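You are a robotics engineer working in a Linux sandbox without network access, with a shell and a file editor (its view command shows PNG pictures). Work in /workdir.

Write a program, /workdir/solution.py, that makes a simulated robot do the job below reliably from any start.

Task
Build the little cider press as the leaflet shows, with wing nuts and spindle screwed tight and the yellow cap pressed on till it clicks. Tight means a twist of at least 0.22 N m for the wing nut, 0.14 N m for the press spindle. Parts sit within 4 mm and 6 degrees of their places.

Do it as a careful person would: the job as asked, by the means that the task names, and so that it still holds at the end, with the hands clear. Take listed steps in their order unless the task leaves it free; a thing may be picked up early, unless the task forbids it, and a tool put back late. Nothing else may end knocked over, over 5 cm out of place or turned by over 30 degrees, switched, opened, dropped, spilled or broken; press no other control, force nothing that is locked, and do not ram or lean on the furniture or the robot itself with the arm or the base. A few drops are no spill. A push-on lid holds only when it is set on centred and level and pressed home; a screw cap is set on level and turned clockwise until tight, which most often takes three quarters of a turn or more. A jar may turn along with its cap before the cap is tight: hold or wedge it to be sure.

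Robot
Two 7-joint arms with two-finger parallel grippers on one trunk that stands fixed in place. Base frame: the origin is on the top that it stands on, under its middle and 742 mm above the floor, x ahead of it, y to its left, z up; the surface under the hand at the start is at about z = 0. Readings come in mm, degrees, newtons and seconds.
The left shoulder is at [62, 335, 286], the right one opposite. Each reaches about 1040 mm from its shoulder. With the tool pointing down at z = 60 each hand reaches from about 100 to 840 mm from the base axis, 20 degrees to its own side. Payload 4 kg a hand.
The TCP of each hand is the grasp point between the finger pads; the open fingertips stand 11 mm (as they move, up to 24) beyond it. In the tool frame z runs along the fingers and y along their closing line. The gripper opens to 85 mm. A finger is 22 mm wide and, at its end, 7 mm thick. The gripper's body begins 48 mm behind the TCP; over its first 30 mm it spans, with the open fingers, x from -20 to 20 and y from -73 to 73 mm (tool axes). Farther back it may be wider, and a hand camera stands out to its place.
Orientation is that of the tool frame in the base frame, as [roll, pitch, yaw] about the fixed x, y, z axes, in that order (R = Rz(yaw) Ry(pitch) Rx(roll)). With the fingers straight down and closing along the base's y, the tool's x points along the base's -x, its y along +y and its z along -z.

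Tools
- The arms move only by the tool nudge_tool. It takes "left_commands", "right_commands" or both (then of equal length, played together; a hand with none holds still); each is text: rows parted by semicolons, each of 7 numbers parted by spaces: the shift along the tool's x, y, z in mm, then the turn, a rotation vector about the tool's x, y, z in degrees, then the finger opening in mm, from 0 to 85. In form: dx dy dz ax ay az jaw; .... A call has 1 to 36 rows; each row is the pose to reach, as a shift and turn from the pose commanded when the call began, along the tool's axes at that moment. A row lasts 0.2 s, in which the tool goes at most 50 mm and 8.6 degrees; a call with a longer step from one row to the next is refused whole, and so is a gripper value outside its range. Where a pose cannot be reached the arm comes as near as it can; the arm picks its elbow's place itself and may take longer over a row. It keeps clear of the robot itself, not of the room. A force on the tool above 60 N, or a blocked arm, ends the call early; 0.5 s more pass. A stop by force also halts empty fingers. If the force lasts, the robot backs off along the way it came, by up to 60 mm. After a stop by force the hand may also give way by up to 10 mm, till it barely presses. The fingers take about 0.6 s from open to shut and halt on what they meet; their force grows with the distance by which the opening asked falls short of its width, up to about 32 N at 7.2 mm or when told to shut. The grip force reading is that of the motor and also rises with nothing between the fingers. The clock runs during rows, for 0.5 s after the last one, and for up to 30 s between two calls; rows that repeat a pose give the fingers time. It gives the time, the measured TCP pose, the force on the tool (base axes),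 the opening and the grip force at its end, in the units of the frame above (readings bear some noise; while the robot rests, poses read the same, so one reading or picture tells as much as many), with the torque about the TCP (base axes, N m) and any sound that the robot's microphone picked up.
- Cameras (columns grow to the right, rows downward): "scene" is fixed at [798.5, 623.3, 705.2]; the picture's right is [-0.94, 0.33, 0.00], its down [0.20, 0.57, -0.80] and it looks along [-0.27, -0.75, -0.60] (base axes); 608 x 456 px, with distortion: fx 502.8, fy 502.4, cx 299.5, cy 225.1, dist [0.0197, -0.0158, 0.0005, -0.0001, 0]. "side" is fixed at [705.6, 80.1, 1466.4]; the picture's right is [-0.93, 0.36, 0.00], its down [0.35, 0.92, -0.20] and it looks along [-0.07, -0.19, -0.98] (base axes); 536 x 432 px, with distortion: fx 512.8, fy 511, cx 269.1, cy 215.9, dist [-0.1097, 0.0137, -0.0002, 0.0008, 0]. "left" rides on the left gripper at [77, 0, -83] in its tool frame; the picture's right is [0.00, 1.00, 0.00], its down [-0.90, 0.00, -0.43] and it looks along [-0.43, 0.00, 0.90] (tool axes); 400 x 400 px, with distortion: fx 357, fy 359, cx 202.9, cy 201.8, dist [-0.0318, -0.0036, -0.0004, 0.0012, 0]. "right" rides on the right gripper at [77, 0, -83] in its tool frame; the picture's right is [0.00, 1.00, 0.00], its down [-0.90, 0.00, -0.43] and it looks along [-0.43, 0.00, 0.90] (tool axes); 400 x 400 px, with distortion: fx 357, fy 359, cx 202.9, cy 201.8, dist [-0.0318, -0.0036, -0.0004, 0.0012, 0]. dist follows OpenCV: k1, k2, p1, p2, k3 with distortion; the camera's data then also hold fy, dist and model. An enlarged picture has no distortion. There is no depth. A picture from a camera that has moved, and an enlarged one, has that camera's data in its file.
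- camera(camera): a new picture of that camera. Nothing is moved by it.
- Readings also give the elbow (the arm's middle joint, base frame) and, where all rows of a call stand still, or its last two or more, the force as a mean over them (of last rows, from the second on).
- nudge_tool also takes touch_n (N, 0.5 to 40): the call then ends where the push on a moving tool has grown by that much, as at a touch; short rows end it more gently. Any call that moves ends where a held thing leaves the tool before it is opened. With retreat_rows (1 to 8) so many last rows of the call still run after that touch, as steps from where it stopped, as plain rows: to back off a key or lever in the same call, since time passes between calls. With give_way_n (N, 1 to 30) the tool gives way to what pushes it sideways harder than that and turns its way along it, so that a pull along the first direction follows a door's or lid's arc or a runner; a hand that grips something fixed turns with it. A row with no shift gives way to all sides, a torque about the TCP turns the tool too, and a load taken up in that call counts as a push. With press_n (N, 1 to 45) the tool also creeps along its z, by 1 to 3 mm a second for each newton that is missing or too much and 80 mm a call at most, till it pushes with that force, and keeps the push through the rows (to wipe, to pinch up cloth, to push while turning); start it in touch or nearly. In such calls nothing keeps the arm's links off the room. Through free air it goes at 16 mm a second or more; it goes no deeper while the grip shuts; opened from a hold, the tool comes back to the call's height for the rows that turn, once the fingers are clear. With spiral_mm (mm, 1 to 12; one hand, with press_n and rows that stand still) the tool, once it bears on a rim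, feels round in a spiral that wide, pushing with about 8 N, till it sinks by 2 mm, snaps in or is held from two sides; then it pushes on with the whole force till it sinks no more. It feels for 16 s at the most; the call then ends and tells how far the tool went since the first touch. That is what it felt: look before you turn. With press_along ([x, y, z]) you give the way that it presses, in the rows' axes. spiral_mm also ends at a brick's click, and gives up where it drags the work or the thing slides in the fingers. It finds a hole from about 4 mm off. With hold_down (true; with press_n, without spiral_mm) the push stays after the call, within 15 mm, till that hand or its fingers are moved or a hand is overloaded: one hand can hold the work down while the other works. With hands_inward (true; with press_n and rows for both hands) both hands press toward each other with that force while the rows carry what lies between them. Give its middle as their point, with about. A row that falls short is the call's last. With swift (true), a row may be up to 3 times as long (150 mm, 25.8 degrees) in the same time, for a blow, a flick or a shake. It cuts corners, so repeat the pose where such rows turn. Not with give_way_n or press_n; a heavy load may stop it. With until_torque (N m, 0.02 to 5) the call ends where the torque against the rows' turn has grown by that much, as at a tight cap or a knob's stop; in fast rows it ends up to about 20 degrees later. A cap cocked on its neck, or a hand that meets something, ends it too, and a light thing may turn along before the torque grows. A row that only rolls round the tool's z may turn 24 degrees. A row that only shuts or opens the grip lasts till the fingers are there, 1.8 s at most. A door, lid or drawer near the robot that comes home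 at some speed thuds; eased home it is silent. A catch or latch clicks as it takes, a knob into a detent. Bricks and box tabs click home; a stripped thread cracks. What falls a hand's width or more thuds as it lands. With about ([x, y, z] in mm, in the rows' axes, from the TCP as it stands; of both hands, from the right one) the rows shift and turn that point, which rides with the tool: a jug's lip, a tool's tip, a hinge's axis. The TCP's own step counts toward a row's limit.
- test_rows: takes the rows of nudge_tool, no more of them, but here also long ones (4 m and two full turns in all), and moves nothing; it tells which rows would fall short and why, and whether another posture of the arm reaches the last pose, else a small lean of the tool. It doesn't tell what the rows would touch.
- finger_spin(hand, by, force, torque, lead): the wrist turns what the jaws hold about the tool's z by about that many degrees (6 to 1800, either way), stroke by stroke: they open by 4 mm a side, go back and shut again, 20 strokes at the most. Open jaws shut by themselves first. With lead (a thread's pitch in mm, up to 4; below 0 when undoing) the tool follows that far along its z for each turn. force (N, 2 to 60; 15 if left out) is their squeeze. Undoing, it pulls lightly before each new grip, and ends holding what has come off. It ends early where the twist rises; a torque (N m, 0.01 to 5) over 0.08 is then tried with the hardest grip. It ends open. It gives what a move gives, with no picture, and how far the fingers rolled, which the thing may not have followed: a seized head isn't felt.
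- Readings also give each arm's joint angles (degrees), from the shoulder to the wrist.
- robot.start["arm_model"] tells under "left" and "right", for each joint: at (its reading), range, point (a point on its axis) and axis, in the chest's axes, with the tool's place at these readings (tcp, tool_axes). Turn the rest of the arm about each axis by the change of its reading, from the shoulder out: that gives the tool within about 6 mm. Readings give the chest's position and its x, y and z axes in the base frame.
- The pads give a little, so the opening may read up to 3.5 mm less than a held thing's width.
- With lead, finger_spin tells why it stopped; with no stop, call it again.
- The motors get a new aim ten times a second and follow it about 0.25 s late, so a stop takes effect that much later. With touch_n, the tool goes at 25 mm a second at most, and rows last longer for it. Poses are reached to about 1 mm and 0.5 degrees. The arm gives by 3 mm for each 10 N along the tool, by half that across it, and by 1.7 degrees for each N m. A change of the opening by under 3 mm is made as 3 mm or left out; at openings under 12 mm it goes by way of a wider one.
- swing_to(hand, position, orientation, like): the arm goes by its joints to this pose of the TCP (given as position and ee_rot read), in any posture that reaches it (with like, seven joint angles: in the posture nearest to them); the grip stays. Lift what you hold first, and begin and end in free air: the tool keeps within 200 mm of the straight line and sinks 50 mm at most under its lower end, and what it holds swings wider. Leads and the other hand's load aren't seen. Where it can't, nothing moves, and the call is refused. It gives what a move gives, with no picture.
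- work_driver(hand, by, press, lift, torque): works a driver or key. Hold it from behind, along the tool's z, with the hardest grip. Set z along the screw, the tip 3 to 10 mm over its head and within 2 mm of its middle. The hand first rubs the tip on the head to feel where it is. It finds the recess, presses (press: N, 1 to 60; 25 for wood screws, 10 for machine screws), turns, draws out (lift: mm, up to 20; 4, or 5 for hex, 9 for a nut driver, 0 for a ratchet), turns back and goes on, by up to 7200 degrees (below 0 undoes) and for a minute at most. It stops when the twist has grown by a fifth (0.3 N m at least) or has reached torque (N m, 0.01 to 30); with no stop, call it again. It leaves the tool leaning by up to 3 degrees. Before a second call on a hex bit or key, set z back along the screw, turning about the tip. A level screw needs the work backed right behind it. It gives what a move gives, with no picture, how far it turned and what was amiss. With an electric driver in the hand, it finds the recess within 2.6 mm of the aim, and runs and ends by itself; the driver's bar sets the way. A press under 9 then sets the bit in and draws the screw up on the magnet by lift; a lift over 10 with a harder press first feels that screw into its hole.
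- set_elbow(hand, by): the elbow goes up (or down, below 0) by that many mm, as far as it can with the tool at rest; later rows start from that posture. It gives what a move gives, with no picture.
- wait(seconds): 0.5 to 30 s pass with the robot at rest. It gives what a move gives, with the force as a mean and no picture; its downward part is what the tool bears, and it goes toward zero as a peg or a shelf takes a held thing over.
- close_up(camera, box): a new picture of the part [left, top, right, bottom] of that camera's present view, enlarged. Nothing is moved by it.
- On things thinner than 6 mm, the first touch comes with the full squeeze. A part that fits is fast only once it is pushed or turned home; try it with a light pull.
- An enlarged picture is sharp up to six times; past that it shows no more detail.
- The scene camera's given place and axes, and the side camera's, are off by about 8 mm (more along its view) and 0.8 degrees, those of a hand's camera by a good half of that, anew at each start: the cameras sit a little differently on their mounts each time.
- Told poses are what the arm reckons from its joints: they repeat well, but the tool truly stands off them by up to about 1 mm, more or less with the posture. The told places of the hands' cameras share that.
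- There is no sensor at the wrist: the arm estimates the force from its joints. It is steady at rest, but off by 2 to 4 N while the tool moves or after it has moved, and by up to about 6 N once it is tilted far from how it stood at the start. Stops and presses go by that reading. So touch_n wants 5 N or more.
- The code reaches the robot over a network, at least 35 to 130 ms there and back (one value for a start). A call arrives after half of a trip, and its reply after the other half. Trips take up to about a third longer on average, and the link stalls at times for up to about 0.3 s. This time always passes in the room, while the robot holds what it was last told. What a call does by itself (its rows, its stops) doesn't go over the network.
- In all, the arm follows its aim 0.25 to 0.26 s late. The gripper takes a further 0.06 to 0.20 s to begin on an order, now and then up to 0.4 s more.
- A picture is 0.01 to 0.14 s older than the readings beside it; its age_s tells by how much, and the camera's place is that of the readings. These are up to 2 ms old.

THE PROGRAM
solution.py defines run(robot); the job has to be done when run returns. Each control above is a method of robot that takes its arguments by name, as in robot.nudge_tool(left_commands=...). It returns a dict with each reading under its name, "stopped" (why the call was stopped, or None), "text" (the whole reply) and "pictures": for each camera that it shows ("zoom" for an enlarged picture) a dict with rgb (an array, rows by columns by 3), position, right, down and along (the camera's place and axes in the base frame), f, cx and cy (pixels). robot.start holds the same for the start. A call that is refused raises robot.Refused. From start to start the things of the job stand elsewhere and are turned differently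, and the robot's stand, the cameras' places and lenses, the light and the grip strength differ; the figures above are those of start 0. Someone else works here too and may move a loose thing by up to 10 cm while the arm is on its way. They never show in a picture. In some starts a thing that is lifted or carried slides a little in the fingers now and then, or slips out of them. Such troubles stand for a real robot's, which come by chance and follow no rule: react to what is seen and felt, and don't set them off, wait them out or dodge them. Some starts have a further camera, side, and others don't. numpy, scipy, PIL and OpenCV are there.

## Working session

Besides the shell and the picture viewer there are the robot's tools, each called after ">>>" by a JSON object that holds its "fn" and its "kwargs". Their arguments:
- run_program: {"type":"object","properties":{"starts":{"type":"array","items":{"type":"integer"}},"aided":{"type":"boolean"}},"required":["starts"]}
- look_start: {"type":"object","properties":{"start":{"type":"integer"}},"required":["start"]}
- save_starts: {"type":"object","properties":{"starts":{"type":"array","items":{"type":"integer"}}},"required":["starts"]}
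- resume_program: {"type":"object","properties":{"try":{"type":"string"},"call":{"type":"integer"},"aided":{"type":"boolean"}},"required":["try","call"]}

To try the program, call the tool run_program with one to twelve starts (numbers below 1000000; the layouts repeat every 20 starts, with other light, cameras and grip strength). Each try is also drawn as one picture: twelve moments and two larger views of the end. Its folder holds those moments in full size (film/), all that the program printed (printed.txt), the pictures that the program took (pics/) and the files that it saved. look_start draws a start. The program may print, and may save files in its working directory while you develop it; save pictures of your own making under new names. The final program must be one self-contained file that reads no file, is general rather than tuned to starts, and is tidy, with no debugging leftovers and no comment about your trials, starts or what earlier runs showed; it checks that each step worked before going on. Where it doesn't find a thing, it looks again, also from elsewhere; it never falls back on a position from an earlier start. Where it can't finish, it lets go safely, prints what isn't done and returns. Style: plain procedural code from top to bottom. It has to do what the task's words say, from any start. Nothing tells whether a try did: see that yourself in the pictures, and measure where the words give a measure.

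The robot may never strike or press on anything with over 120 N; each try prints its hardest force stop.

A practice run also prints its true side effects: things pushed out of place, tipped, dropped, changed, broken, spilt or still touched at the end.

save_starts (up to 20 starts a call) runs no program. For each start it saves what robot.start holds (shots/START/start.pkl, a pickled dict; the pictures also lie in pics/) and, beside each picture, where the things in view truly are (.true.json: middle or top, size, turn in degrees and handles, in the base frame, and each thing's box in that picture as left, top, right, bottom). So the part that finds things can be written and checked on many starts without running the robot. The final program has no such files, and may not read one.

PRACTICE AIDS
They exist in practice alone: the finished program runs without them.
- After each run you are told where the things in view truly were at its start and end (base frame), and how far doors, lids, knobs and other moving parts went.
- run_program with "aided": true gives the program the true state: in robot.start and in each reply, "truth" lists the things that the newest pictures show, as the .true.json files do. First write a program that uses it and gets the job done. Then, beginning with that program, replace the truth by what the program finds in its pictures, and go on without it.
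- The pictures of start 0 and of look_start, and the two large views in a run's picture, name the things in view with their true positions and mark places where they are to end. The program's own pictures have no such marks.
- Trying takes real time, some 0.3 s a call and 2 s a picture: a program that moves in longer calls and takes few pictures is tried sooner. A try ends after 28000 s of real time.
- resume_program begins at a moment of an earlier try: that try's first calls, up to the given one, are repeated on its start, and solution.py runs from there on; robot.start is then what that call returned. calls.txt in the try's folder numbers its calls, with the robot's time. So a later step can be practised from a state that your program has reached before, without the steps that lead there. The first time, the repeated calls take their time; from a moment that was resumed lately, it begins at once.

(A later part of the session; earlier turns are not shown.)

>>> {"fn": "run_program", "kwargs": {"starts": [16,17,18,19,8,9,14,12]}}

```text
start 16: the program ran to its end; ended at 1309 s after 765 calls; force stops 0; side effects: none; picture: runs/024_start16/film.png
truly, at the start (base frame, mm): oak stave middle [281.0, -323.0, 65.0], turned 45.0 degrees; oak stave middle [313.0, -291.0, 65.0], turned 45.0 degrees; oak stave middle [346.0, -258.0, 65.0], turned 45.0 degrees; oak stave middle [378.0, -225.0, 65.0], turned 45.0 degrees; oak stave middle [411.0, -193.0, 65.0], turned 45.0 degrees; oak stave middle [233.0, -275.0, 65.0], turned 45.0 degrees; oak stave middle [265.0, -242.0, 65.0], turned 45.0 degrees; oak stave middle [298.0, -210.0, 65.0], turned 45.0 degrees; oak stave middle [330.0, -177.0, 65.0], turned 45.0 degrees; oak stave middle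 [363.0, -145.0, 65.0], turned 45.0 degrees; steel hoop middle [209.0, -117.0, 24.0], turned 45.0 degrees; pressing plate middle [562.0, 265.0, 41.0], turned 45.0 degrees; pressing block middle [647.0, 371.0, 40.0], turned 45.0 degrees; cross beam middle [544.0, -42.0, 22.0], turned 45.0 degrees; press handle middle [658.0, 212.0, 19.0], turned 45.0 degrees; wing nut middle [732.0, 159.0, 24.0], turned 45.0 degrees
truly, at the end (base frame, mm): oak stave middle [422.0, 12.0, 91.0], turned 81.0 degrees; oak stave middle [389.0, 29.0, 91.0], turned 45.0 degrees; oak stave middle [485.0, 44.0, 91.0], turned -27.0 degrees; oak stave middle [490.0, 81.0, 91.0], turned 9.0 degrees; oak stave middle [440.0, 130.0, 91.0], turned 81.0 degrees; oak stave middle [458.0, 18.0, 91.0], turned 117.0 degrees; oak stave middle [372.0, 62.0, 91.0], turned 9.0 degrees; oak stave middle [378.0, 99.0, 91.0], turned -27.0 degrees; oak stave middle [404.0, 124.0, 91.0], turned 117.0 degrees; oak stave middle [473.0, 114.0, 91.0], turned -135.0 degrees; steel hoop middle [431.0, 70.0, 135.0], turned -107.0 degrees; pressing plate middle [431.0, 70.0, 87.0], turned 40.0 degrees; pressing block middle [432.0, 70.0, 100.0], turned 45.0 degrees; cross beam middle [432.0, 72.0, 180.0], turned 45.0 degrees; press handle middle [432.0, 71.0, 213.0], turned 45.0 degrees; wing nut middle [508.0, 147.0, 201.0], turned -96.0 degrees
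 765 The press is built.

start 17: the program ran to its end; ended at 1293 s after 772 calls; force stops 0; side effects: none; picture: runs/024_start17/film.png
truly, at the start (base frame, mm): oak stave middle [281.0, -323.0, 65.0], turned 45.0 degrees; oak stave middle [313.0, -291.0, 65.0], turned 45.0 degrees; oak stave middle [346.0, -258.0, 65.0], turned 45.0 degrees; oak stave middle [378.0, -226.0, 65.0], turned 45.0 degrees; oak stave middle [411.0, -193.0, 65.0], turned 45.0 degrees; oak stave middle [233.0, -275.0, 65.0], turned 45.0 degrees; oak stave middle [265.0, -243.0, 65.0], turned 45.0 degrees; oak stave middle [298.0, -210.0, 65.0], turned 45.0 degrees; oak stave middle [330.0, -177.0, 65.0], turned 45.0 degrees; oak stave middle [363.0, -145.0, 65.0], turned 45.0 degrees; steel hoop middle [209.0, -117.0, 24.0], turned 45.0 degrees; pressing plate middle [562.0, 265.0, 41.0], turned 45.0 degrees; pressing block middle [647.0, 371.0, 40.0], turned 45.0 degrees; cross beam middle [544.0, -42.0, 22.0], turned 45.0 degrees; press handle middle [658.0, 212.0, 19.0], turned 45.0 degrees; wing nut middle [732.0, 159.0, 24.0], turned 45.0 degrees
truly, at the end (base frame, mm): oak stave middle [421.0, 12.0, 91.0], turned 81.0 degrees; oak stave middle [389.0, 29.0, 91.0], turned 45.0 degrees; oak stave middle [484.0, 43.0, 91.0], turned -27.0 degrees; oak stave middle [490.0, 80.0, 91.0], turned 9.0 degrees; oak stave middle [441.0, 130.0, 91.0], turned 81.0 degrees; oak stave middle [458.0, 18.0, 91.0], turned 117.0 degrees; oak stave middle [372.0, 62.0, 91.0], turned 9.0 degrees; oak stave middle [378.0, 99.0, 91.0], turned -27.0 degrees; oak stave middle [404.0, 125.0, 91.0], turned 117.0 degrees; oak stave middle [474.0, 113.0, 91.0], turned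 -135.0 degrees; steel hoop middle [431.0, 71.0, 135.0], turned 46.0 degrees; pressing plate middle [432.0, 71.0, 87.0], turned 41.0 degrees; pressing block middle [432.0, 71.0, 100.0], turned 45.0 degrees; cross beam middle [431.0, 72.0, 180.0], turned 45.0 degrees; press handle middle [431.0, 71.0, 213.0], turned 45.0 degrees; wing nut middle [508.0, 147.0, 201.0], turned -90.0 degrees
 626 Trying again: the spindle has shifted.
 772 The press is built.

start 18: the program ran to its end; ended at 2475 s after 1327 calls; force stops 0; side effects: none; picture: runs/024_start18/film.png
truly, at the start (base frame, mm): oak stave middle [627.0, -530.0, 65.0], turned 90.0 degrees; oak stave middle [627.0, -484.0, 65.0], turned 90.0 degrees; oak stave middle [627.0, -438.0, 65.0], turned 90.0 degrees; oak stave middle [627.0, -392.0, 65.0], turned 90.0 degrees; oak stave middle [627.0, -346.0, 65.0], turned 90.0 degrees; oak stave middle [559.0, -530.0, 65.0], turned 90.0 degrees; oak stave middle [559.0, -484.0, 65.0], turned 90.0 degrees; oak stave middle [559.0, -438.0, 65.0], turned 90.0 degrees; oak stave middle [559.0, -392.0, 65.0], turned 90.0 degrees; oak stave middle [559.0, -346.0, 65.0], turned 90.0 degrees; steel hoop middle [430.0, -435.0, 24.0], turned 90.0 degrees; pressing plate middle [410.0, 85.0, 41.0], turned 90.0 degrees; pressing block middle [395.0, 220.0, 40.0], turned 90.0 degrees; cross beam middle [615.0, -145.0, 22.0], turned 90.0 degrees; press handle middle [515.0, 115.0, 19.0], turned 90.0 degrees; wing nut middle [605.0, 130.0, 24.0], turned 90.0 degrees
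truly, at the end (base frame, mm): oak stave middle [491.0, -193.0, 91.0], turned 126.0 degrees; oak stave middle [455.0, -205.0, 91.0], turned -90.0 degrees; oak stave middle [512.0, -126.0, 91.0], turned -162.0 degrees; oak stave middle [491.0, -96.0, 91.0], turned -126.0 degrees; oak stave middle [420.0, -96.0, 91.0], turned 126.0 degrees; oak stave middle [512.0, -163.0, 91.0], turned 162.0 degrees; oak stave middle [420.0, -193.0, 91.0], turned -125.0 degrees; oak stave middle [399.0, -163.0, 91.0], turned -162.0 degrees; oak stave middle [399.0, -126.0, 91.0], turned 162.0 degrees; oak stave middle [456.0, -84.0, 91.0], turned -90.0 degrees; steel hoop middle [456.0, -146.0, 135.0], turned 126.0 degrees; pressing plate middle [457.0, -145.0, 87.0], turned 94.0 degrees; pressing block middle [458.0, -145.0, 100.0], turned 90.0 degrees; cross beam middle [456.0, -146.0, 180.0], turned 90.0 degrees; press handle middle [456.0, -146.0, 213.0], turned 93.0 degrees; wing nut middle [455.0, -37.0, 201.0], turned 129.0 degrees
 538 Trying again: the nut slipped out of the fingers.
 815 Trying again: the cap did not click.
1326 Stopped: the cap could not be mounted.
1327 Not done: cap.

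start 19: the program ran to its end; ended at 1523 s after 901 calls; force stops 0; side effects: none; picture: runs/024_start19/film.png
truly, at the start (base frame, mm): oak stave middle [627.0, -530.0, 65.0], turned 90.0 degrees; oak stave middle [627.0, -484.0, 65.0], turned 90.0 degrees; oak stave middle [627.0, -438.0, 65.0], turned 90.0 degrees; oak stave middle [627.0, -392.0, 65.0], turned 90.0 degrees; oak stave middle [627.0, -346.0, 65.0], turned 90.0 degrees; oak stave middle [559.0, -530.0, 65.0], turned 90.0 degrees; oak stave middle [559.0, -484.0, 65.0], turned 90.0 degrees; oak stave middle [559.0, -438.0, 65.0], turned 90.0 degrees; oak stave middle [559.0, -392.0, 65.0], turned 90.0 degrees; oak stave middle [559.0, -346.0, 65.0], turned 90.0 degrees; steel hoop middle [430.0, -435.0, 24.0], turned 90.0 degrees; pressing plate middle [410.0, 85.0, 41.0], turned 90.0 degrees; pressing block middle [395.0, 220.0, 40.0], turned 90.0 degrees; cross beam middle [615.0, -145.0, 22.0], turned 90.0 degrees; press handle middle [515.0, 115.0, 19.0], turned 90.0 degrees; wing nut middle [605.0, 130.0, 24.0], turned 90.0 degrees
truly, at the end (base frame, mm): oak stave middle [490.0, -193.0, 91.0], turned 126.0 degrees; oak stave middle [455.0, -205.0, 91.0], turned -90.0 degrees; oak stave middle [512.0, -127.0, 91.0], turned -162.0 degrees; oak stave middle [490.0, -97.0, 91.0], turned -126.0 degrees; oak stave middle [420.0, -97.0, 91.0], turned 127.0 degrees; oak stave middle [512.0, -163.0, 91.0], turned 162.0 degrees; oak stave middle [420.0, -194.0, 91.0], turned -126.0 degrees; oak stave middle [398.0, -163.0, 91.0], turned -162.0 degrees; oak stave middle [398.0, -126.0, 91.0], turned 163.0 degrees; oak stave middle [456.0, -85.0, 91.0], turned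 -90.0 degrees; steel hoop middle [455.0, -146.0, 135.0], turned 119.0 degrees; pressing plate middle [456.0, -145.0, 87.0], turned 88.0 degrees; pressing block middle [456.0, -145.0, 100.0], turned 90.0 degrees; cross beam middle [455.0, -145.0, 180.0], turned 90.0 degrees; press handle middle [455.0, -146.0, 213.0], turned 91.0 degrees; wing nut middle [455.0, -37.0, 201.0], turned 58.0 degrees
 822 Trying again: the cap does not go in.
 901 The press is built.

start 8: the program ran to its end; ended at 1433 s after 844 calls; force stops 0; side effects: none; picture: runs/024_start8/film.png
truly, at the start (base frame, mm): oak stave middle [281.0, -323.0, 65.0], turned 45.0 degrees; oak stave middle [313.0, -291.0, 65.0], turned 45.0 degrees; oak stave middle [346.0, -258.0, 65.0], turned 45.0 degrees; oak stave middle [378.0, -225.0, 65.0], turned 45.0 degrees; oak stave middle [411.0, -193.0, 65.0], turned 45.0 degrees; oak stave middle [233.0, -275.0, 65.0], turned 45.0 degrees; oak stave middle [265.0, -242.0, 65.0], turned 45.0 degrees; oak stave middle [298.0, -210.0, 65.0], turned 45.0 degrees; oak stave middle [330.0, -177.0, 65.0], turned 45.0 degrees; oak stave middle [363.0, -145.0, 65.0], turned 45.0 degrees; steel hoop middle [209.0, -117.0, 24.0], turned 45.0 degrees; pressing plate middle [562.0, 265.0, 41.0], turned 45.0 degrees; pressing block middle [647.0, 371.0, 40.0], turned 45.0 degrees; cross beam middle [544.0, -42.0, 22.0], turned 45.0 degrees; press handle middle [658.0, 212.0, 19.0], turned 45.0 degrees; wing nut middle [732.0, 159.0, 24.0], turned 45.0 degrees
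truly, at the end (base frame, mm): oak stave middle [422.0, 12.0, 91.0], turned 81.0 degrees; oak stave middle [389.0, 29.0, 91.0], turned 45.0 degrees; oak stave middle [485.0, 44.0, 91.0], turned -27.0 degrees; oak stave middle [491.0, 81.0, 91.0], turned 9.0 degrees; oak stave middle [441.0, 130.0, 91.0], turned 81.0 degrees; oak stave middle [459.0, 18.0, 91.0], turned 117.0 degrees; oak stave middle [372.0, 62.0, 91.0], turned 9.0 degrees; oak stave middle [378.0, 99.0, 91.0], turned -27.0 degrees; oak stave middle [404.0, 124.0, 91.0], turned 117.0 degrees; oak stave middle [474.0, 113.0, 91.0], turned -135.0 degrees; steel hoop middle [431.0, 71.0, 135.0], turned -103.0 degrees; pressing plate middle [432.0, 71.0, 87.0], turned 39.0 degrees; pressing block middle [432.0, 71.0, 100.0], turned 45.0 degrees; cross beam middle [431.0, 71.0, 180.0], turned 45.0 degrees; press handle middle [432.0, 70.0, 213.0], turned 53.0 degrees; wing nut middle [508.0, 147.0, 201.0], turned -102.0 degrees
 844 The press is built.

start 9: the program ran to its end; ended at 1479 s after 859 calls; force stops 0; side effects: none; picture: runs/024_start9/film.png
truly, at the start (base frame, mm): oak stave middle [627.0, -530.0, 65.0], turned 90.0 degrees; oak stave middle [627.0, -484.0, 65.0], turned 90.0 degrees; oak stave middle [627.0, -438.0, 65.0], turned 90.0 degrees; oak stave middle [627.0, -392.0, 65.0], turned 90.0 degrees; oak stave middle [627.0, -346.0, 65.0], turned 90.0 degrees; oak stave middle [559.0, -530.0, 65.0], turned 90.0 degrees; oak stave middle [559.0, -484.0, 65.0], turned 90.0 degrees; oak stave middle [559.0, -438.0, 65.0], turned 90.0 degrees; oak stave middle [559.0, -392.0, 65.0], turned 90.0 degrees; oak stave middle [559.0, -346.0, 65.0],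 turned 90.0 degrees; steel hoop middle [430.0, -435.0, 24.0], turned 90.0 degrees; pressing plate middle [410.0, 85.0, 41.0], turned 90.0 degrees; pressing block middle [395.0, 220.0, 40.0], turned 90.0 degrees; cross beam middle [615.0, -145.0, 22.0], turned 90.0 degrees; press handle middle [515.0, 115.0, 19.0], turned 90.0 degrees; wing nut middle [605.0, 130.0, 24.0], turned 90.0 degrees
truly, at the end (base frame, mm): oak stave middle [490.0, -193.0, 91.0], turned 126.0 degrees; oak stave middle [455.0, -205.0, 91.0], turned -90.0 degrees; oak stave middle [512.0, -126.0, 91.0], turned -161.0 degrees; oak stave middle [490.0, -96.0, 91.0], turned -126.0 degrees; oak stave middle [420.0, -96.0, 91.0], turned 126.0 degrees; oak stave middle [512.0, -163.0, 91.0], turned 162.0 degrees; oak stave middle [420.0, -193.0, 91.0], turned -126.0 degrees; oak stave middle [398.0, -163.0, 91.0], turned -162.0 degrees; oak stave middle [398.0, -126.0, 91.0], turned 162.0 degrees; oak stave middle [455.0, -85.0, 91.0], turned -90.0 degrees; steel hoop middle [455.0, -143.0, 135.0], turned 113.0 degrees; pressing plate middle [457.0, -144.0, 87.0], turned 81.0 degrees; pressing block middle [457.0, -144.0, 100.0], turned 90.0 degrees; cross beam middle [455.0, -144.0, 180.0], turned 90.0 degrees; press handle middle [456.0, -144.0, 213.0], turned 91.0 degrees; wing nut middle [455.0, -37.0, 201.0], turned 158.0 degrees
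 198 Trying again: the stave slipped out of the fingers.
 416 Trying again: the block slipped out of the fingers.
 696 Trying again: the spindle has shifted.
 859 The press is built.

start 14: the program ran to its end; ended at 1372 s after 765 calls; force stops 0; side effects: none; picture: runs/024_start14/film.png
truly, at the start (base frame, mm): oak stave middle [577.0, -480.0, 65.0], turned 90.0 degrees; oak stave middle [577.0, -434.0, 65.0], turned 90.0 degrees; oak stave middle [577.0, -388.0, 65.0], turned 90.0 degrees; oak stave middle [577.0, -342.0, 65.0], turned 90.0 degrees; oak stave middle [577.0, -296.0, 65.0], turned 90.0 degrees; oak stave middle [509.0, -480.0, 65.0], turned 90.0 degrees; oak stave middle [509.0, -434.0, 65.0], turned 90.0 degrees; oak stave middle [509.0, -388.0, 65.0], turned 90.0 degrees; oak stave middle [509.0, -342.0, 65.0], turned 90.0 degrees; oak stave middle [509.0, -296.0, 65.0], turned 90.0 degrees; steel hoop middle [380.0, -385.0, 24.0], turned 90.0 degrees; pressing plate middle [360.0, 135.0, 41.0], turned 90.0 degrees; pressing block middle [345.0, 270.0, 40.0], turned 90.0 degrees; cross beam middle [565.0, -95.0, 22.0], turned 90.0 degrees; press handle middle [465.0, 165.0, 19.0], turned 90.0 degrees; wing nut middle [555.0, 180.0, 24.0], turned 90.0 degrees
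truly, at the end (base frame, mm): oak stave middle [441.0, -143.0, 91.0], turned -54.0 degrees; oak stave middle [405.0, -155.0, 91.0], turned -90.0 degrees; oak stave middle [462.0, -77.0, 91.0], turned -162.0 degrees; oak stave middle [441.0, -47.0, 91.0], turned -126.0 degrees; oak stave middle [348.0, -76.0, 91.0], turned -18.0 degrees; oak stave middle [463.0, -113.0, 91.0], turned 162.0 degrees; oak stave middle [370.0, -143.0, 91.0], turned -126.0 degrees; oak stave middle [348.0, -113.0, 91.0], turned -161.0 degrees; oak stave middle [370.0, -46.0, 91.0], turned 126.0 degrees; oak stave middle [405.0, -35.0, 91.0], turned 90.0 degrees; steel hoop middle [406.0, -95.0, 135.0], turned 118.0 degrees; pressing plate middle [406.0, -95.0, 87.0], turned 96.0 degrees; pressing block middle [407.0, -95.0, 100.0], turned 90.0 degrees; cross beam middle [405.0, -95.0, 180.0], turned 90.0 degrees; press handle middle [405.0, -95.0, 213.0], turned 94.0 degrees; wing nut middle [405.0, 13.0, 201.0], turned 69.0 degrees
 765 The press is built.

start 12: the program ran to its end; ended at 2304 s after 1294 calls; force stops 0; side effects: none; picture: runs/024_start12/film.png
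truly, at the start (base frame, mm): oak stave middle [627.0, -530.0, 65.0], turned 90.0 degrees; oak stave middle [627.0, -484.0, 65.0], turned 90.0 degrees; oak stave middle [627.0, -438.0, 65.0], turned 90.0 degrees; oak stave middle [627.0, -392.0, 65.0], turned 90.0 degrees; oak stave middle [627.0, -346.0, 65.0], turned 90.0 degrees; oak stave middle [559.0, -530.0, 65.0], turned 90.0 degrees; oak stave middle [559.0, -484.0, 65.0], turned 90.0 degrees; oak stave middle [559.0, -438.0, 65.0], turned 90.0 degrees; oak stave middle [559.0, -392.0, 65.0], turned 90.0 degrees; oak stave middle [559.0, -346.0, 65.0], turned 90.0 degrees; steel hoop middle [430.0, -435.0, 24.0], turned 90.0 degrees; pressing plate middle [410.0, 85.0, 41.0], turned 90.0 degrees; pressing block middle [395.0, 220.0, 40.0], turned 90.0 degrees; cross beam middle [615.0, -145.0, 22.0], turned 90.0 degrees; press handle middle [515.0, 115.0, 19.0], turned 90.0 degrees; wing nut middle [605.0, 130.0, 24.0], turned 90.0 degrees
truly, at the end (base frame, mm): oak stave middle [490.0, -193.0, 91.0], turned 126.0 degrees; oak stave middle [455.0, -205.0, 91.0], turned -90.0 degrees; oak stave middle [512.0, -127.0, 91.0], turned -162.0 degrees; oak stave middle [490.0, -96.0, 91.0], turned -126.0 degrees; oak stave middle [420.0, -96.0, 91.0], turned 126.0 degrees; oak stave middle [512.0, -163.0, 91.0], turned 162.0 degrees; oak stave middle [420.0, -193.0, 91.0], turned -126.0 degrees; oak stave middle [398.0, -163.0, 91.0], turned -162.0 degrees; oak stave middle [398.0, -126.0, 91.0], turned 162.0 degrees; oak stave middle [456.0, -85.0, 91.0], turned -90.0 degrees; steel hoop middle [455.0, -145.0, 135.0], turned 118.0 degrees; pressing plate middle [456.0, -145.0, 87.0], turned 98.0 degrees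; pressing block middle [455.0, -145.0, 100.0], turned 90.0 degrees; cross beam middle [455.0, -145.0, 180.0], turned 90.0 degrees; press handle middle [456.0, -146.0, 213.0], turned 90.0 degrees; wing nut middle [455.0, -37.0, 201.0], turned 163.0 degrees
 797 Trying again: the cap did not click.
1292 Stopped: the cap could not be mounted.
1294 Not done: cap.
```

```bash
cd /workdir; for s in 18 12 19; do echo == $s; sed -n '/===== cap/,$p' runs/024_start$s/log.txt | head -34 | cut -c1-210; done
```

```text
== 18
 773 1373.4 ===== cap real 2335
 773 1373.4 plan cap 12 goals left w22/48 grip [ -0.    0.   26.1  30.    0.  180. ] tool [515.  245.2  38.1 -62.7   0.  180. ] joints [7.3, 15.7, 40.8, 86.2, -10.2, 81.9, 11.4] 
 777 1384.7 inspect left cap [514.6 245.2  12.  -92.7  -0.    0. ] d [ 0.  -0.4  0.   0.  -0.   0. ] v[125] q0.95 0.95 0.27 
 781 1388.6 inspect left cap [514.3 245.4  12.  -92.7  -0.    0. ] d [-0.2 -0.3  0.  -0.  -0.   0. ] v[126] q0.84 0.84 0.18 
 787 1399.5 measure_hold left cap w 21.6 d [-0.9 -0.   1.7 -0.1 -1.8 -0. ] free [-0.9 -0.   1.7 -0.1 -1.8 -0. ] v[127] q0.60 0.76 0.71 0.72 0.43 0.60 
 790 1403.2   send feel<insert left 5 [ 454.5 -146.1  247.3   29.8    1.6 -179.8] e [ 0.5 -0.1 -1.5  0.3  0.2  0. ] F [  0.9  -0.1 -14. ] T [-0.04 -0.19  0.05] w 21.6 stopped in row 5 (left hand): touch {'heard
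 790 1403.2 let_go cap in press frame [  0.4   0.9 223.2  89.9  -0.    0.4]
 792 1406.6   send let_go<let_go left 3 [ 455.6 -145.4  310.8   29.8    1.9 -179.9] e [-0.1 -0.  -6.4  0.2 -0.1  0. ] F [ 0.7 -0.1 -0.6] T [0.   0.25 0.02] w 31.2   [58.5, 48.7, 33.8, 34.1, -27.0, 102.1, -70.0]
 797 1418.3 locate right cap [-0.   0.3  1.7  0.  -0.2  0. ] v[128] q0.87 0.86 0.85 
 798 1419.8   send press_on<mount right 1 [ 456.2 -145.8  286.8   25.6    0.1 -179.9] e [ 0.1 -0.2 -0.5  0.1 -0.1  0. ] F [-0.4  0.   1.2] T [ 0.02 -0.09  0.16] w 0.0   
 799 1420.6   send press_on<mount right 1 [ 456.2 -145.4  271.2   25.7    0.2 -179.8] e [ 0.3 -0.6  0.1  0.2 -0.2 -0.1] F [-0.7 -0.7  1.4] T [ 0.04 -0.06  0.14] w 0.0   
 800 1422.2   send feel<press_on right 5 [ 457.  -145.4  262.8   25.7   -0.2  179.8] e [  1.   -0.2 -11.5  -0.2   0.2  -0.1] F [-1.2 -1.   2. ] T [ 0.06 -0.24  0.05] w 0.0 stopped in row 5 (right hand): touch  
 801 1423.6   send press_on<mount right 4 [ 456.9 -145.4  262.8   25.7   -0.2  179.8] e [ 0.9 -0.2 -2.  -0.2  0.2 -0.1] F [-2.  -1.4  5.4] T [ 0.02 -0.24  0.06] w 0.0   
 802 1425.0   send press_on<mount right 4 [ 456.8 -145.5  262.8   25.7   -0.4  179.8] e [ 0.7 -0.1 -4.  -0.2  0.4 -0.1] F [-1.6 -0.5  8.6] T [ 0.08 -0.21  0.04] w 0.0   [11.1, 21.0, -19.4, 90.4, 7.5, 69.5, -6.2
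 803 1426.4   send press_on<mount right 4 [ 456.9 -145.4  262.7   25.7   -0.4  179.7] e [ 0.9 -0.2 -5.9 -0.3  0.4 -0.1] F [-3.4 -2.3 12.7] T [ 0.03 -0.15  0.06] w 0.0   [11.2, 21.0, -19.4, 90.3, 7.6, 69.6, -6.3
 804 1427.8   send press_on<mount right 4 [ 456.9 -145.4  262.7   25.7   -0.4  179.7] e [ 0.9 -0.2 -7.9 -0.3  0.4 -0.1] F [-4.  -2.5 16.2] T [-0.01 -0.14  0.04] w 0.0   [11.2, 21.0, -19.4, 90.4, 7.6, 69.5, -6.3
 805 1429.2   send press_on<mount right 4 [ 456.9 -145.4  262.6   25.7   -0.6  179.7] e [ 0.9 -0.2 -9.8 -0.3  0.6 -0.1] F [-3.9 -1.7 19.6] T [ 0.04 -0.1   0.05] w 0.0   [11.1, 20.9, -19.4, 90.6, 7.6, 69.3, -6.3
 806 1430.6   send press_on<mount right 4 [ 457.  -145.4  262.6   25.7   -0.6  179.7] e [  0.9  -0.1 -11.8  -0.3   0.6  -0.1] F [-4.7 -2.2 23.3] T [ 0.02 -0.1   0.06] w 0.0   [11.1, 20.8, -19.4, 90.6, 7.6, 69.2
 807 1432.0   send press_on<mount right 4 [ 457.  -145.4  262.6   25.7   -0.7  179.7] e [  0.9  -0.1 -13.8  -0.3   0.7  -0.1] F [-5.5 -2.6 27. ] T [-0.01 -0.08  0.05] w 0.0   [11.1, 20.8, -19.4, 90.7, 7.6, 69.1
 808 1433.5   send press_on<mount right 4 [ 457.  -145.4  262.5   25.7   -0.8  179.6] e [  0.9  -0.1 -15.7  -0.4   0.8  -0.1] F [-6.3 -3.1 30.7] T [-0.02 -0.04  0.06] w 0.0   [11.1, 20.8, -19.4, 90.7, 7.7, 69.0
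 809 1434.9   send press_on<mount right 4 [ 457.  -145.3  262.5   25.7   -0.8  179.6] e [  1.   -0.2 -17.7  -0.4   0.8  -0.1] F [-7.1 -3.6 34.3] T [-0.04 -0.05  0.06] w 0.0   [11.2, 20.7, -19.4, 90.8, 7.7, 68.9
 810 1436.3   send press_on<mount right 4 [ 457.  -145.3  262.5   25.7   -0.9  179.6] e [  1.   -0.2 -19.7  -0.4   0.9  -0.1] F [-8. -4. 38.] T [-0.05  0.    0.07] w 0.0   [11.2, 20.7, -19.4, 90.9, 7.7, 68.9, -
 811 1437.7   send press_on<mount right 4 [ 457.  -145.3  262.5   25.7   -0.9  179.6] e [  1.   -0.2 -21.7  -0.4   0.9  -0.1] F [-8.9 -4.6 41.7] T [-0.03  0.03  0.05] w 0.0   [11.2, 20.7, -19.4, 90.9, 7.7, 68.8
 812 1439.1   send press_on<mount right 4 [ 457.  -145.3  262.4   25.7   -1.   179.5] e [  1.   -0.2 -23.6  -0.5   1.   -0.1] F [-9.8 -5.1 45.4] T [-0.07  0.03  0.06] w 0.0   [11.2, 20.7, -19.4, 91.0, 7.7, 68.7
 813 1440.5   send press_on<mount right 4 [ 457.  -145.3  262.4   25.7   -1.   179.5] e [  1.   -0.2 -25.6  -0.5   1.   -0.1] F [-10.7  -5.6  48.9] T [-0.07  0.08  0.06] w 0.0   [11.2, 20.6, -19.3, 91.0, 7.8, 6
 814 1442.0   send press_on<mount right 4 [ 457.1 -145.2  262.4   25.7   -1.1  179.5] e [  1.1  -0.3 -27.6  -0.5   1.1  -0.1] F [-11.6  -6.2  52.4] T [-0.11  0.1   0.04] w 0.0   [11.2, 20.6, -19.3, 91.1, 7.8, 6
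 815 1443.2 ## Trying again: the cap did not click.
 815 1443.2 ===== cap real 2465
 827 1463.9 spot cap v[129, 130, 131, 132]  
 827 1463.9 spot cap v[129, 130, 131, 132] 0.22[-148, 136, 39, 87] cpu 4
 836 1485.8 pin_down cap None v[133, 134, 135] best -0.00 raw 0.02 
 836 1485.8 spot cap v[129, 130, 131, 132] 0.45[-135, 2, 214, 103] 0.34[106, 3, 210, 91] cpu 9
 845 1510.8 pin_down cap None v[136, 137, 138] best -0.00 raw 0.10 
 854 1527.5 pin_down cap None v[139, 140, 141] best 0.00 raw 0.20 
== 12
 736 1249.2 ===== cap real 2218
 736 1249.2 plan cap 12 goals left w22/48 grip [ -0.    0.   26.1  30.    0.  180. ] tool [515.2 246.1  38.1 -61.3   0.  180. ] joints [-66.7, 27.1, -69.0, 83.7, 25.3, 86.1, -23.9] 
 740 1259.2 inspect left cap [514.7 246.   12.  -91.3  -0.    0. ] d [ 0.1 -0.6  0.   0.  -0.  -0. ] v[116] q0.92 0.92 0.25 
 744 1263.0 inspect left cap [514.6 246.2  12.  -91.3  -0.    0. ] d [-0.2 -0.1  0.   0.  -0.   0. ] v[117] q0.84 0.84 0.17 
 750 1274.4 measure_hold left cap w 21.6 d [-1.7  0.   2.5 -0.  -1.7 -0. ] free [-1.7  0.   2.5 -0.  -1.7 -0. ] v[118] q0.55 0.77 0.70 0.70 0.76 0.52 
 753 1277.8   send feel<insert left 5 [ 456.7 -143.2  256.3 -119.9    1.8 -179.8] e [ -0.6   0.  -10.3   0.1  -0.   -0.1] F [1. 1. 1.] T [-0.05  0.27 -0.06] w 21.6 stopped in row 5 (left hand): touch  
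 756 1279.6 measure_hold left cap w 21.6 d [-0.   0.   0.1 -0.  -0.   0. ] free [-0.1 -0.   0.2 -0.1 -0.1  0. ] v[119] q0.82 0.82 0.82 0.76 0.56 0.41 
 758 1282.2   send feel<insert left 5 [ 456.6 -142.7  256.  -119.9    1.8 -179.7] e [ -1.    0.3 -10.1   0.1  -0.   -0.1] F [ 1.2 -0.1  0.9] T [0.14 0.22 0.2 ] w 21.6 stopped in row 5 (left hand): touch  
 761 1284.2 measure_hold left cap w 21.6 d [ 0.   0.   0.1 -0.  -0.1  0. ] free [ 0.7 -0.  -0.7 -0.1 -0.7  0. ] v[120] q0.75 0.76 0.77 0.57 0.57 0.65 
 763 1287.0   send feel<insert left 5 [ 456.9 -143.7  256.  -120.1    1.8  179.9] e [ -0.2   0.5 -10.1  -0.1  -0.    0. ] F [0.8 1.8 1.6] T [-0.17  0.26 -0.04] w 21.6 stopped in row 5 (left hand): touch  
 766 1288.8 measure_hold left cap w 21.6 d [ 0.  -0.   0.1 -0.  -0.1  0. ] free [ 0.7 -0.  -0.7 -0.1 -0.8  0. ] v[121] q0.73 0.73 0.74 0.71 0.55 0.50 
 768 1291.4   send feel<insert left 5 [ 455.9 -142.8  255.8 -120.1    1.8  179.9] e [ -0.5   0.2 -10.   -0.1  -0.    0. ] F [0.3 1.9 0. ] T [-0.27  0.04 -0.05] w 21.6 stopped in row 5 (left hand): touch  
 771 1293.2 measure_hold left cap w 21.6 d [ 0.1 -0.   0.1 -0.  -0.2  0. ] free [ 0.1 -0.   0.2 -0.1 -0.8  0. ] v[122] q0.74 0.78 0.67 0.72 0.67 0.71 
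 773 1295.9   send feel<insert left 5 [ 455.6 -145.2  247.1 -120.1    1.8  179.6] e [ 0.9  0.1 -0.9 -0.3 -0.   0. ] F [ -0.6  -0.4 -14.5] T [-0.15  0.23 -0.11] w 21.6 stopped in row 5 (left hand): touch {'heard
 773 1295.9 let_go cap in press frame [  2.3  -0.9 223.6 -60.   -0.5  -0. ]
 775 1299.3   send let_go<let_go left 3 [ 454.5 -146.5  312.7 -120.2    1.6 -179.9] e [ 0.5  0.4 -7.9  0.2  0.2  0.1] F [ 0.6  0.8 -1. ] T [-0.25  0.15 -0.08] w 31.6   [37.9, 56.6, -66.7, 31.1, 55.0, 108.4, 52.
 780 1310.6 locate right cap [-0.1 -0.7  1.7  0.1  0.2 -0. ] v[123] q0.89 0.88 0.86 
 781 1312.0   send press_on<mount right 1 [ 454.4 -146.   285.6   25.9    0.4  180. ] e [-0.7 -0.4  0.7 -0.  -0.4 -0.2] F [ 0.2 -1.1 -0.2] T [0.23 0.02 0.23] w 0.0   
 782 1312.8   send press_on<mount right 1 [ 454.1 -146.1  270.5   25.4    0.1 -179.8] e [-1.  -0.4  0.8  0.2 -0.1  0.3] F [-1.6 -0.2 -1. ] T [-0.03 -0.19  0.35] w 0.0   
 783 1314.1   send feel<press_on right 5 [ 454.6 -146.1  262.7   25.4    0.  -179.7] e [ -0.6  -0.2 -11.4   0.3   0.    0.3] F [-0.5  0.1  2.2] T [0.17 0.   0.32] w 0.0 stopped in row 4 (right hand): touch  
 784 1315.4   send press_on<mount right 4 [ 454.5 -146.   262.7   25.4    0.  -179.8] e [-0.4 -0.3 -2.   0.2  0.   0.3] F [-1.1 -0.3  5.5] T [0.18 0.06 0.3 ] w 0.0   
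 785 1316.8   send press_on<mount right 4 [ 454.4 -145.9  262.6   25.4   -0.1 -179.8] e [-0.5 -0.4 -3.9  0.2  0.1  0.3] F [-2.  -0.6  9.2] T [0.14 0.08 0.32] w 0.0   [14.8, 20.3, -13.9, 90.6, 4.8, 69.5, -4.1]
 786 1318.1   send press_on<mount right 4 [ 454.5 -145.8  262.6   25.4   -0.2 -179.8] e [-0.4 -0.5 -5.9  0.2  0.2  0.3] F [-2.5 -1.1 12.8] T [0.16 0.05 0.32] w 0.0   [14.8, 20.3, -13.9, 90.7, 4.9, 69.4, -4.1]
 787 1319.5   send press_on<mount right 4 [ 454.6 -145.7  262.6   25.4   -0.2 -179.8] e [-0.2 -0.5 -7.9  0.2  0.2  0.3] F [-3.3 -1.6 16.5] T [0.15 0.11 0.32] w 0.0   [14.8, 20.3, -13.9, 90.7, 4.9, 69.4, -4.1]
 788 1320.8   send press_on<mount right 4 [ 454.7 -145.6  262.5   25.4   -0.3 -179.8] e [-0.1 -0.5 -9.8  0.2  0.3  0.3] F [-4.2 -2.2 20.2] T [0.11 0.12 0.31] w 0.0   [14.8, 20.3, -13.9, 90.8, 4.9, 69.3, -4.1]
 789 1322.2   send press_on<mount right 4 [ 454.8 -145.3  262.4   25.9   -0.4  179.9] e [  0.1  -0.8 -11.7  -0.1   0.4  -0.2] F [-4.2 -2.2 23.9] T [0.03 0.22 0.31] w 0.0   [15.0, 20.2, -13.9, 90.8, 5.2, 69.2, -
 790 1323.5   send press_on<mount right 4 [ 454.8 -145.3  262.4   25.9   -0.6  179.9] e [  0.1  -0.8 -13.7  -0.1   0.6  -0.2] F [-3.6 -1.5 27.3] T [0.02 0.27 0.31] w 0.0   [14.9, 20.1, -13.9, 91.1, 5.2, 68.9, -
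 791 1324.9   send press_on<mount right 4 [ 454.8 -145.3  262.3   25.9   -0.6  179.9] e [  0.1  -0.8 -15.6  -0.1   0.6  -0.2] F [-4.5 -2.  31. ] T [0.05 0.28 0.31] w 0.0   [14.9, 20.1, -13.9, 91.1, 5.2, 68.8, -
 792 1326.2   send press_on<mount right 4 [ 454.8 -145.3  262.3   25.9   -0.7  179.9] e [  0.1  -0.8 -17.6  -0.1   0.7  -0.2] F [-5.4 -2.5 34.7] T [0.03 0.28 0.31] w 0.0   [14.9, 20.0, -13.9, 91.2, 5.2, 68.8, -
 793 1327.5   send press_on<mount right 4 [ 454.8 -145.3  262.3   25.9   -0.7  179.8] e [  0.1  -0.8 -19.6  -0.2   0.7  -0.2] F [-6.4 -3.1 38.4] T [0.03 0.35 0.31] w 0.0   [14.9, 20.0, -13.9, 91.3, 5.2, 68.7, -
 794 1328.9   send press_on<mount right 4 [ 454.8 -145.3  262.2   25.9   -0.8  179.8] e [  0.1  -0.8 -21.5  -0.2   0.8  -0.2] F [-7.4 -3.6 42. ] T [0.   0.32 0.31] w 0.0   [14.9, 20.0, -13.9, 91.3, 5.3, 68.6, -
 795 1330.2   send press_on<mount right 4 [ 454.8 -145.2  262.2   25.9   -0.9  179.8] e [  0.2  -0.9 -23.5  -0.2   0.9  -0.2] F [-8.4 -4.2 45.8] T [0.   0.34 0.31] w 0.0   [15.0, 19.9, -13.9, 91.4, 5.3, 68.5, -
 796 1331.6   send press_on<mount right 4 [ 454.8 -145.2  262.2   25.9   -0.9  179.8] e [  0.2  -0.9 -25.5  -0.2   0.9  -0.2] F [-9.3 -4.7 49.2] T [-0.02  0.4   0.31] w 0.0   [15.0, 19.9, -13.9, 91.4, 5.3, 68.4
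 797 1332.8 ## Trying again: the cap did not click.
== 19
 755 1324.2 ===== cap real 2386
 755 1324.2 plan cap 12 goals left w22/48 grip [  0.    0.   26.1  30.    0.  180. ] tool [515.8 243.6  38.1 -60.3   0.  180. ] joints [16.5, 18.4, 55.0, 86.3, -15.0, 83.2, 16.8] 
 759 1335.0 inspect left cap [515.2 244.6  12.  -90.3  -0.    0. ] d [-1.  -0.6  0.   0.  -0.  -0. ] v[117] q0.90 0.90 0.25 
 763 1339.0 inspect left cap [515.3 245.   12.  -90.3  -0.   -0. ] d [-0.4  0.1  0.  -0.  -0.   0. ] v[118] q0.86 0.86 0.22 
 769 1350.1 measure_hold left cap w 21.6 d [-0.8  0.1  1.5 -0.2 -2.8 -0. ] free [-0.8  0.1  1.5 -0.2 -2.8 -0. ] v[119] q0.57 0.73 0.72 0.61 0.74 0.66 
 772 1352.4 measure_hold left cap w 21.6 d [-0.1  0.   0.1 -0.   0.2  0. ] free [ 0.3  0.  -0.4 -0.1  0.1  0. ] v[120] q0.75 0.76 0.73 0.58 0.55 0.78 
 774 1355.2   send feel<insert left 5 [ 454.7 -146.9  255.8   29.8    2.8  179.5] e [ 0.1 -0.2 -9.6 -0.2 -0.   0.1] F [-0.4  0.6  3.4] T [-0.06 -0.14 -0.02] w 21.6 stopped in row 5 (left hand): touch  
 777 1357.2 measure_hold left cap w 21.6 d [ 0.1 -0.   0.1 -0.  -0.3  0. ] free [ 0.3 -0.   0.2 -0.1 -1.3  0. ] v[121] q0.68 0.73 0.59 0.72 0.67 0.64 
 779 1360.0   send feel<insert left 5 [ 453.8 -147.2  255.7   29.8    2.8  179.5] e [-0.8 -0.4 -9.5 -0.1 -0.   0. ] F [-0.3  0.8  2.9] T [-0.13 -0.06  0.03] w 21.6 stopped in row 5 (left hand): touch  
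 782 1362.0 measure_hold left cap w 21.6 d [ 0.1  0.   0.  -0.  -0.3  0. ] free [ 0.3 -0.   0.1 -0.1 -1.4  0. ] v[122] q0.67 0.75 0.67 0.71 0.49 0.53 
 784 1364.8   send feel<insert left 5 [ 455.  -145.9  255.    29.9    2.7  179.6] e [ 0.9 -0.1 -8.9  0.1  0.1 -0.1] F [-0.3  2.8  3.8] T [-0.12 -0.19  0.01] w 21.6 stopped in row 5 (left hand): touch  
 787 1366.7 measure_hold left cap w 21.6 d [ 0.1 -0.  -0.   0.  -0.2 -0. ] free [-0.2 -0.1  0.7 -0.2 -1.5  0. ] v[123] q0.66 0.74 0.61 0.73 0.55 0.67 
 789 1369.4   send feel<insert left 5 [ 454.7 -148.3  255.7   29.8    2.8  179.6] e [-0.5  0.2 -9.6  0.1 -0.   0. ] F [-1.2  1.5  2.7] T [-0.38 -0.19  0.01] w 21.6 stopped in row 5 (left hand): touch  
 792 1371.4 measure_hold left cap w 21.6 d [ 0.1 -0.   0.  -0.  -0.3  0. ] free [ 0.3 -0.   0.2 -0.1 -1.6  0. ] v[124] q0.76 0.82 0.86 0.80 0.77 0.53 
 795 1374.9   send feel<insert left 5 [ 455.8 -146.3  254.8   30.3    3.6  179.9] e [-0.3 -0.3 -8.7  0.1  0.  -0.1] F [-2.4  1.6  4.7] T [-0.08 -0.3  -0.08] w 21.6 stopped in row 5 (left hand): touch  
 798 1376.8 measure_hold left cap w 21.6 d [ 0.   0.  -0.  -0.  -0.2  0. ] free [ 0.1 -0.   0.1 -0.1 -0.8  0. ] v[125] q0.72 0.78 0.74 0.72 0.48 0.45 
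 800 1379.7   send feel<insert left 5 [ 453.8 -147.9  255.8   30.3    3.6  179.9] e [-0.4  0.  -9.7  0.1  0.  -0.1] F [-0.7  0.8  2.6] T [-0.1   0.01 -0.02] w 21.6 stopped in row 5 (left hand): touch  
 803 1381.7 measure_hold left cap w 21.6 d [ 0.3 -0.1  0.2 -0.2 -1.5  0. ] free [ 0.3 -0.1  0.2 -0.2 -1.5  0. ] v[126] q0.70 0.84 0.80 0.81 0.63 0.48 
 806 1385.3   send feel<insert left 5 [ 453.7 -146.2  255.7   29.9    5.5  179.3] e [-1.6  0.3 -9.2 -0.2 -0.1  0. ] F [-1.   0.5  3.2] T [-0.11 -0.15 -0.03] w 21.6 stopped in row 5 (left hand): touch  
 809 1387.2 measure_hold left cap w 21.6 d [ 0.1 -0.   0.1 -0.  -0.1  0. ] free [ 0.9  0.  -1.1 -0.1  0.1  0. ] v[127] q0.82 0.82 0.83 0.74 0.52 0.50 
 811 1390.1   send feel<insert left 5 [ 455.6 -148.5  255.6   29.9    5.8  179.5] e [-1.2 -0.1 -8.7 -0.2 -0.2  0. ] F [-0.9  0.8  3.1] T [-0.07 -0.2  -0.01] w 21.6 stopped in row 5 (left hand): touch  
 814 1392.0 measure_hold left cap w 21.6 d [ 0.  -0.   0.  -0.  -0.1  0. ] free [ 0.1 -0.   0.  -0.1 -0.4  0. ] v[128] q0.83 0.84 0.73 0.72 0.51 0.80 
 816 1395.0   send feel<insert left 5 [ 457.3 -145.8  255.    29.8    5.4  179.8] e [-0.6  0.  -8.2  0.2  0.1  0.1] F [-0.3  1.5  2.6] T [-0.22 -0.09  0.08] w 21.6 stopped in row 5 (left hand): touch  
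 819 1396.9 measure_hold left cap w 21.6 d [ 0.  -0.   0.  -0.  -0.1  0. ] free [-0.  -0.   0.1 -0.1 -0.3  0. ] v[129] q0.88 0.88 0.87 0.78 0.60 0.52 
 821 1399.8   send feel<insert left 5 [ 452.7 -149.4  255.5   29.7    5.3  179.5] e [-1.5  0.8 -8.6 -0.2  0.1  0.2] F [ 0.4 -1.5  1.5] T [ 0.16  0.05 -0.12] w 21.6 stopped in row 5 (left hand): touch  
 822 1400.7 ## Trying again: the cap does not go in.
 822 1400.7 plan cap 12 goals right w22/48 grip [  0.    0.   26.1  90.    0.  180. ] tool [504.6  73.8  38.1  -0.    0.  180. ] joints [-17.3, 13.9, 7.5, 85.2, -1.9, 81.0, 2.5] 
 822 1400.7 resting_place [-220, 50, 20, 0] 
 825 1410.3   send feel<set_down left 13 [505.2  73.2  37.6 -60.    5.6 179.3] e [ -2.5   0.2 -28.4  -0.1   0.1  -0. ] F [0.8 0.6 3.6] T [-0.08  0.01 -0.03] w 21.6 stopped in row 9 (left hand): touch  
 825 1410.3 let_go cap in press frame [-219.6   50.3   13.5    0.1   -0.2   -0.1]
 827 1412.8 ===== cap real 2541
 839 1431.9 spot cap v[130, 131, 132, 133] 0.84[-220, 50, 20, 0] 
 848 1448.9 pin_down cap ([-220, 50, 20, 0], array([504.3,  73.8,  12. ,  -0.7,   0. ,   0. ])) v[134, 135, 136] best 0.94 raw 0.94 
 848 1448.9 search cap [-220.   50.   22.] True missing 0 cpu 4
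```

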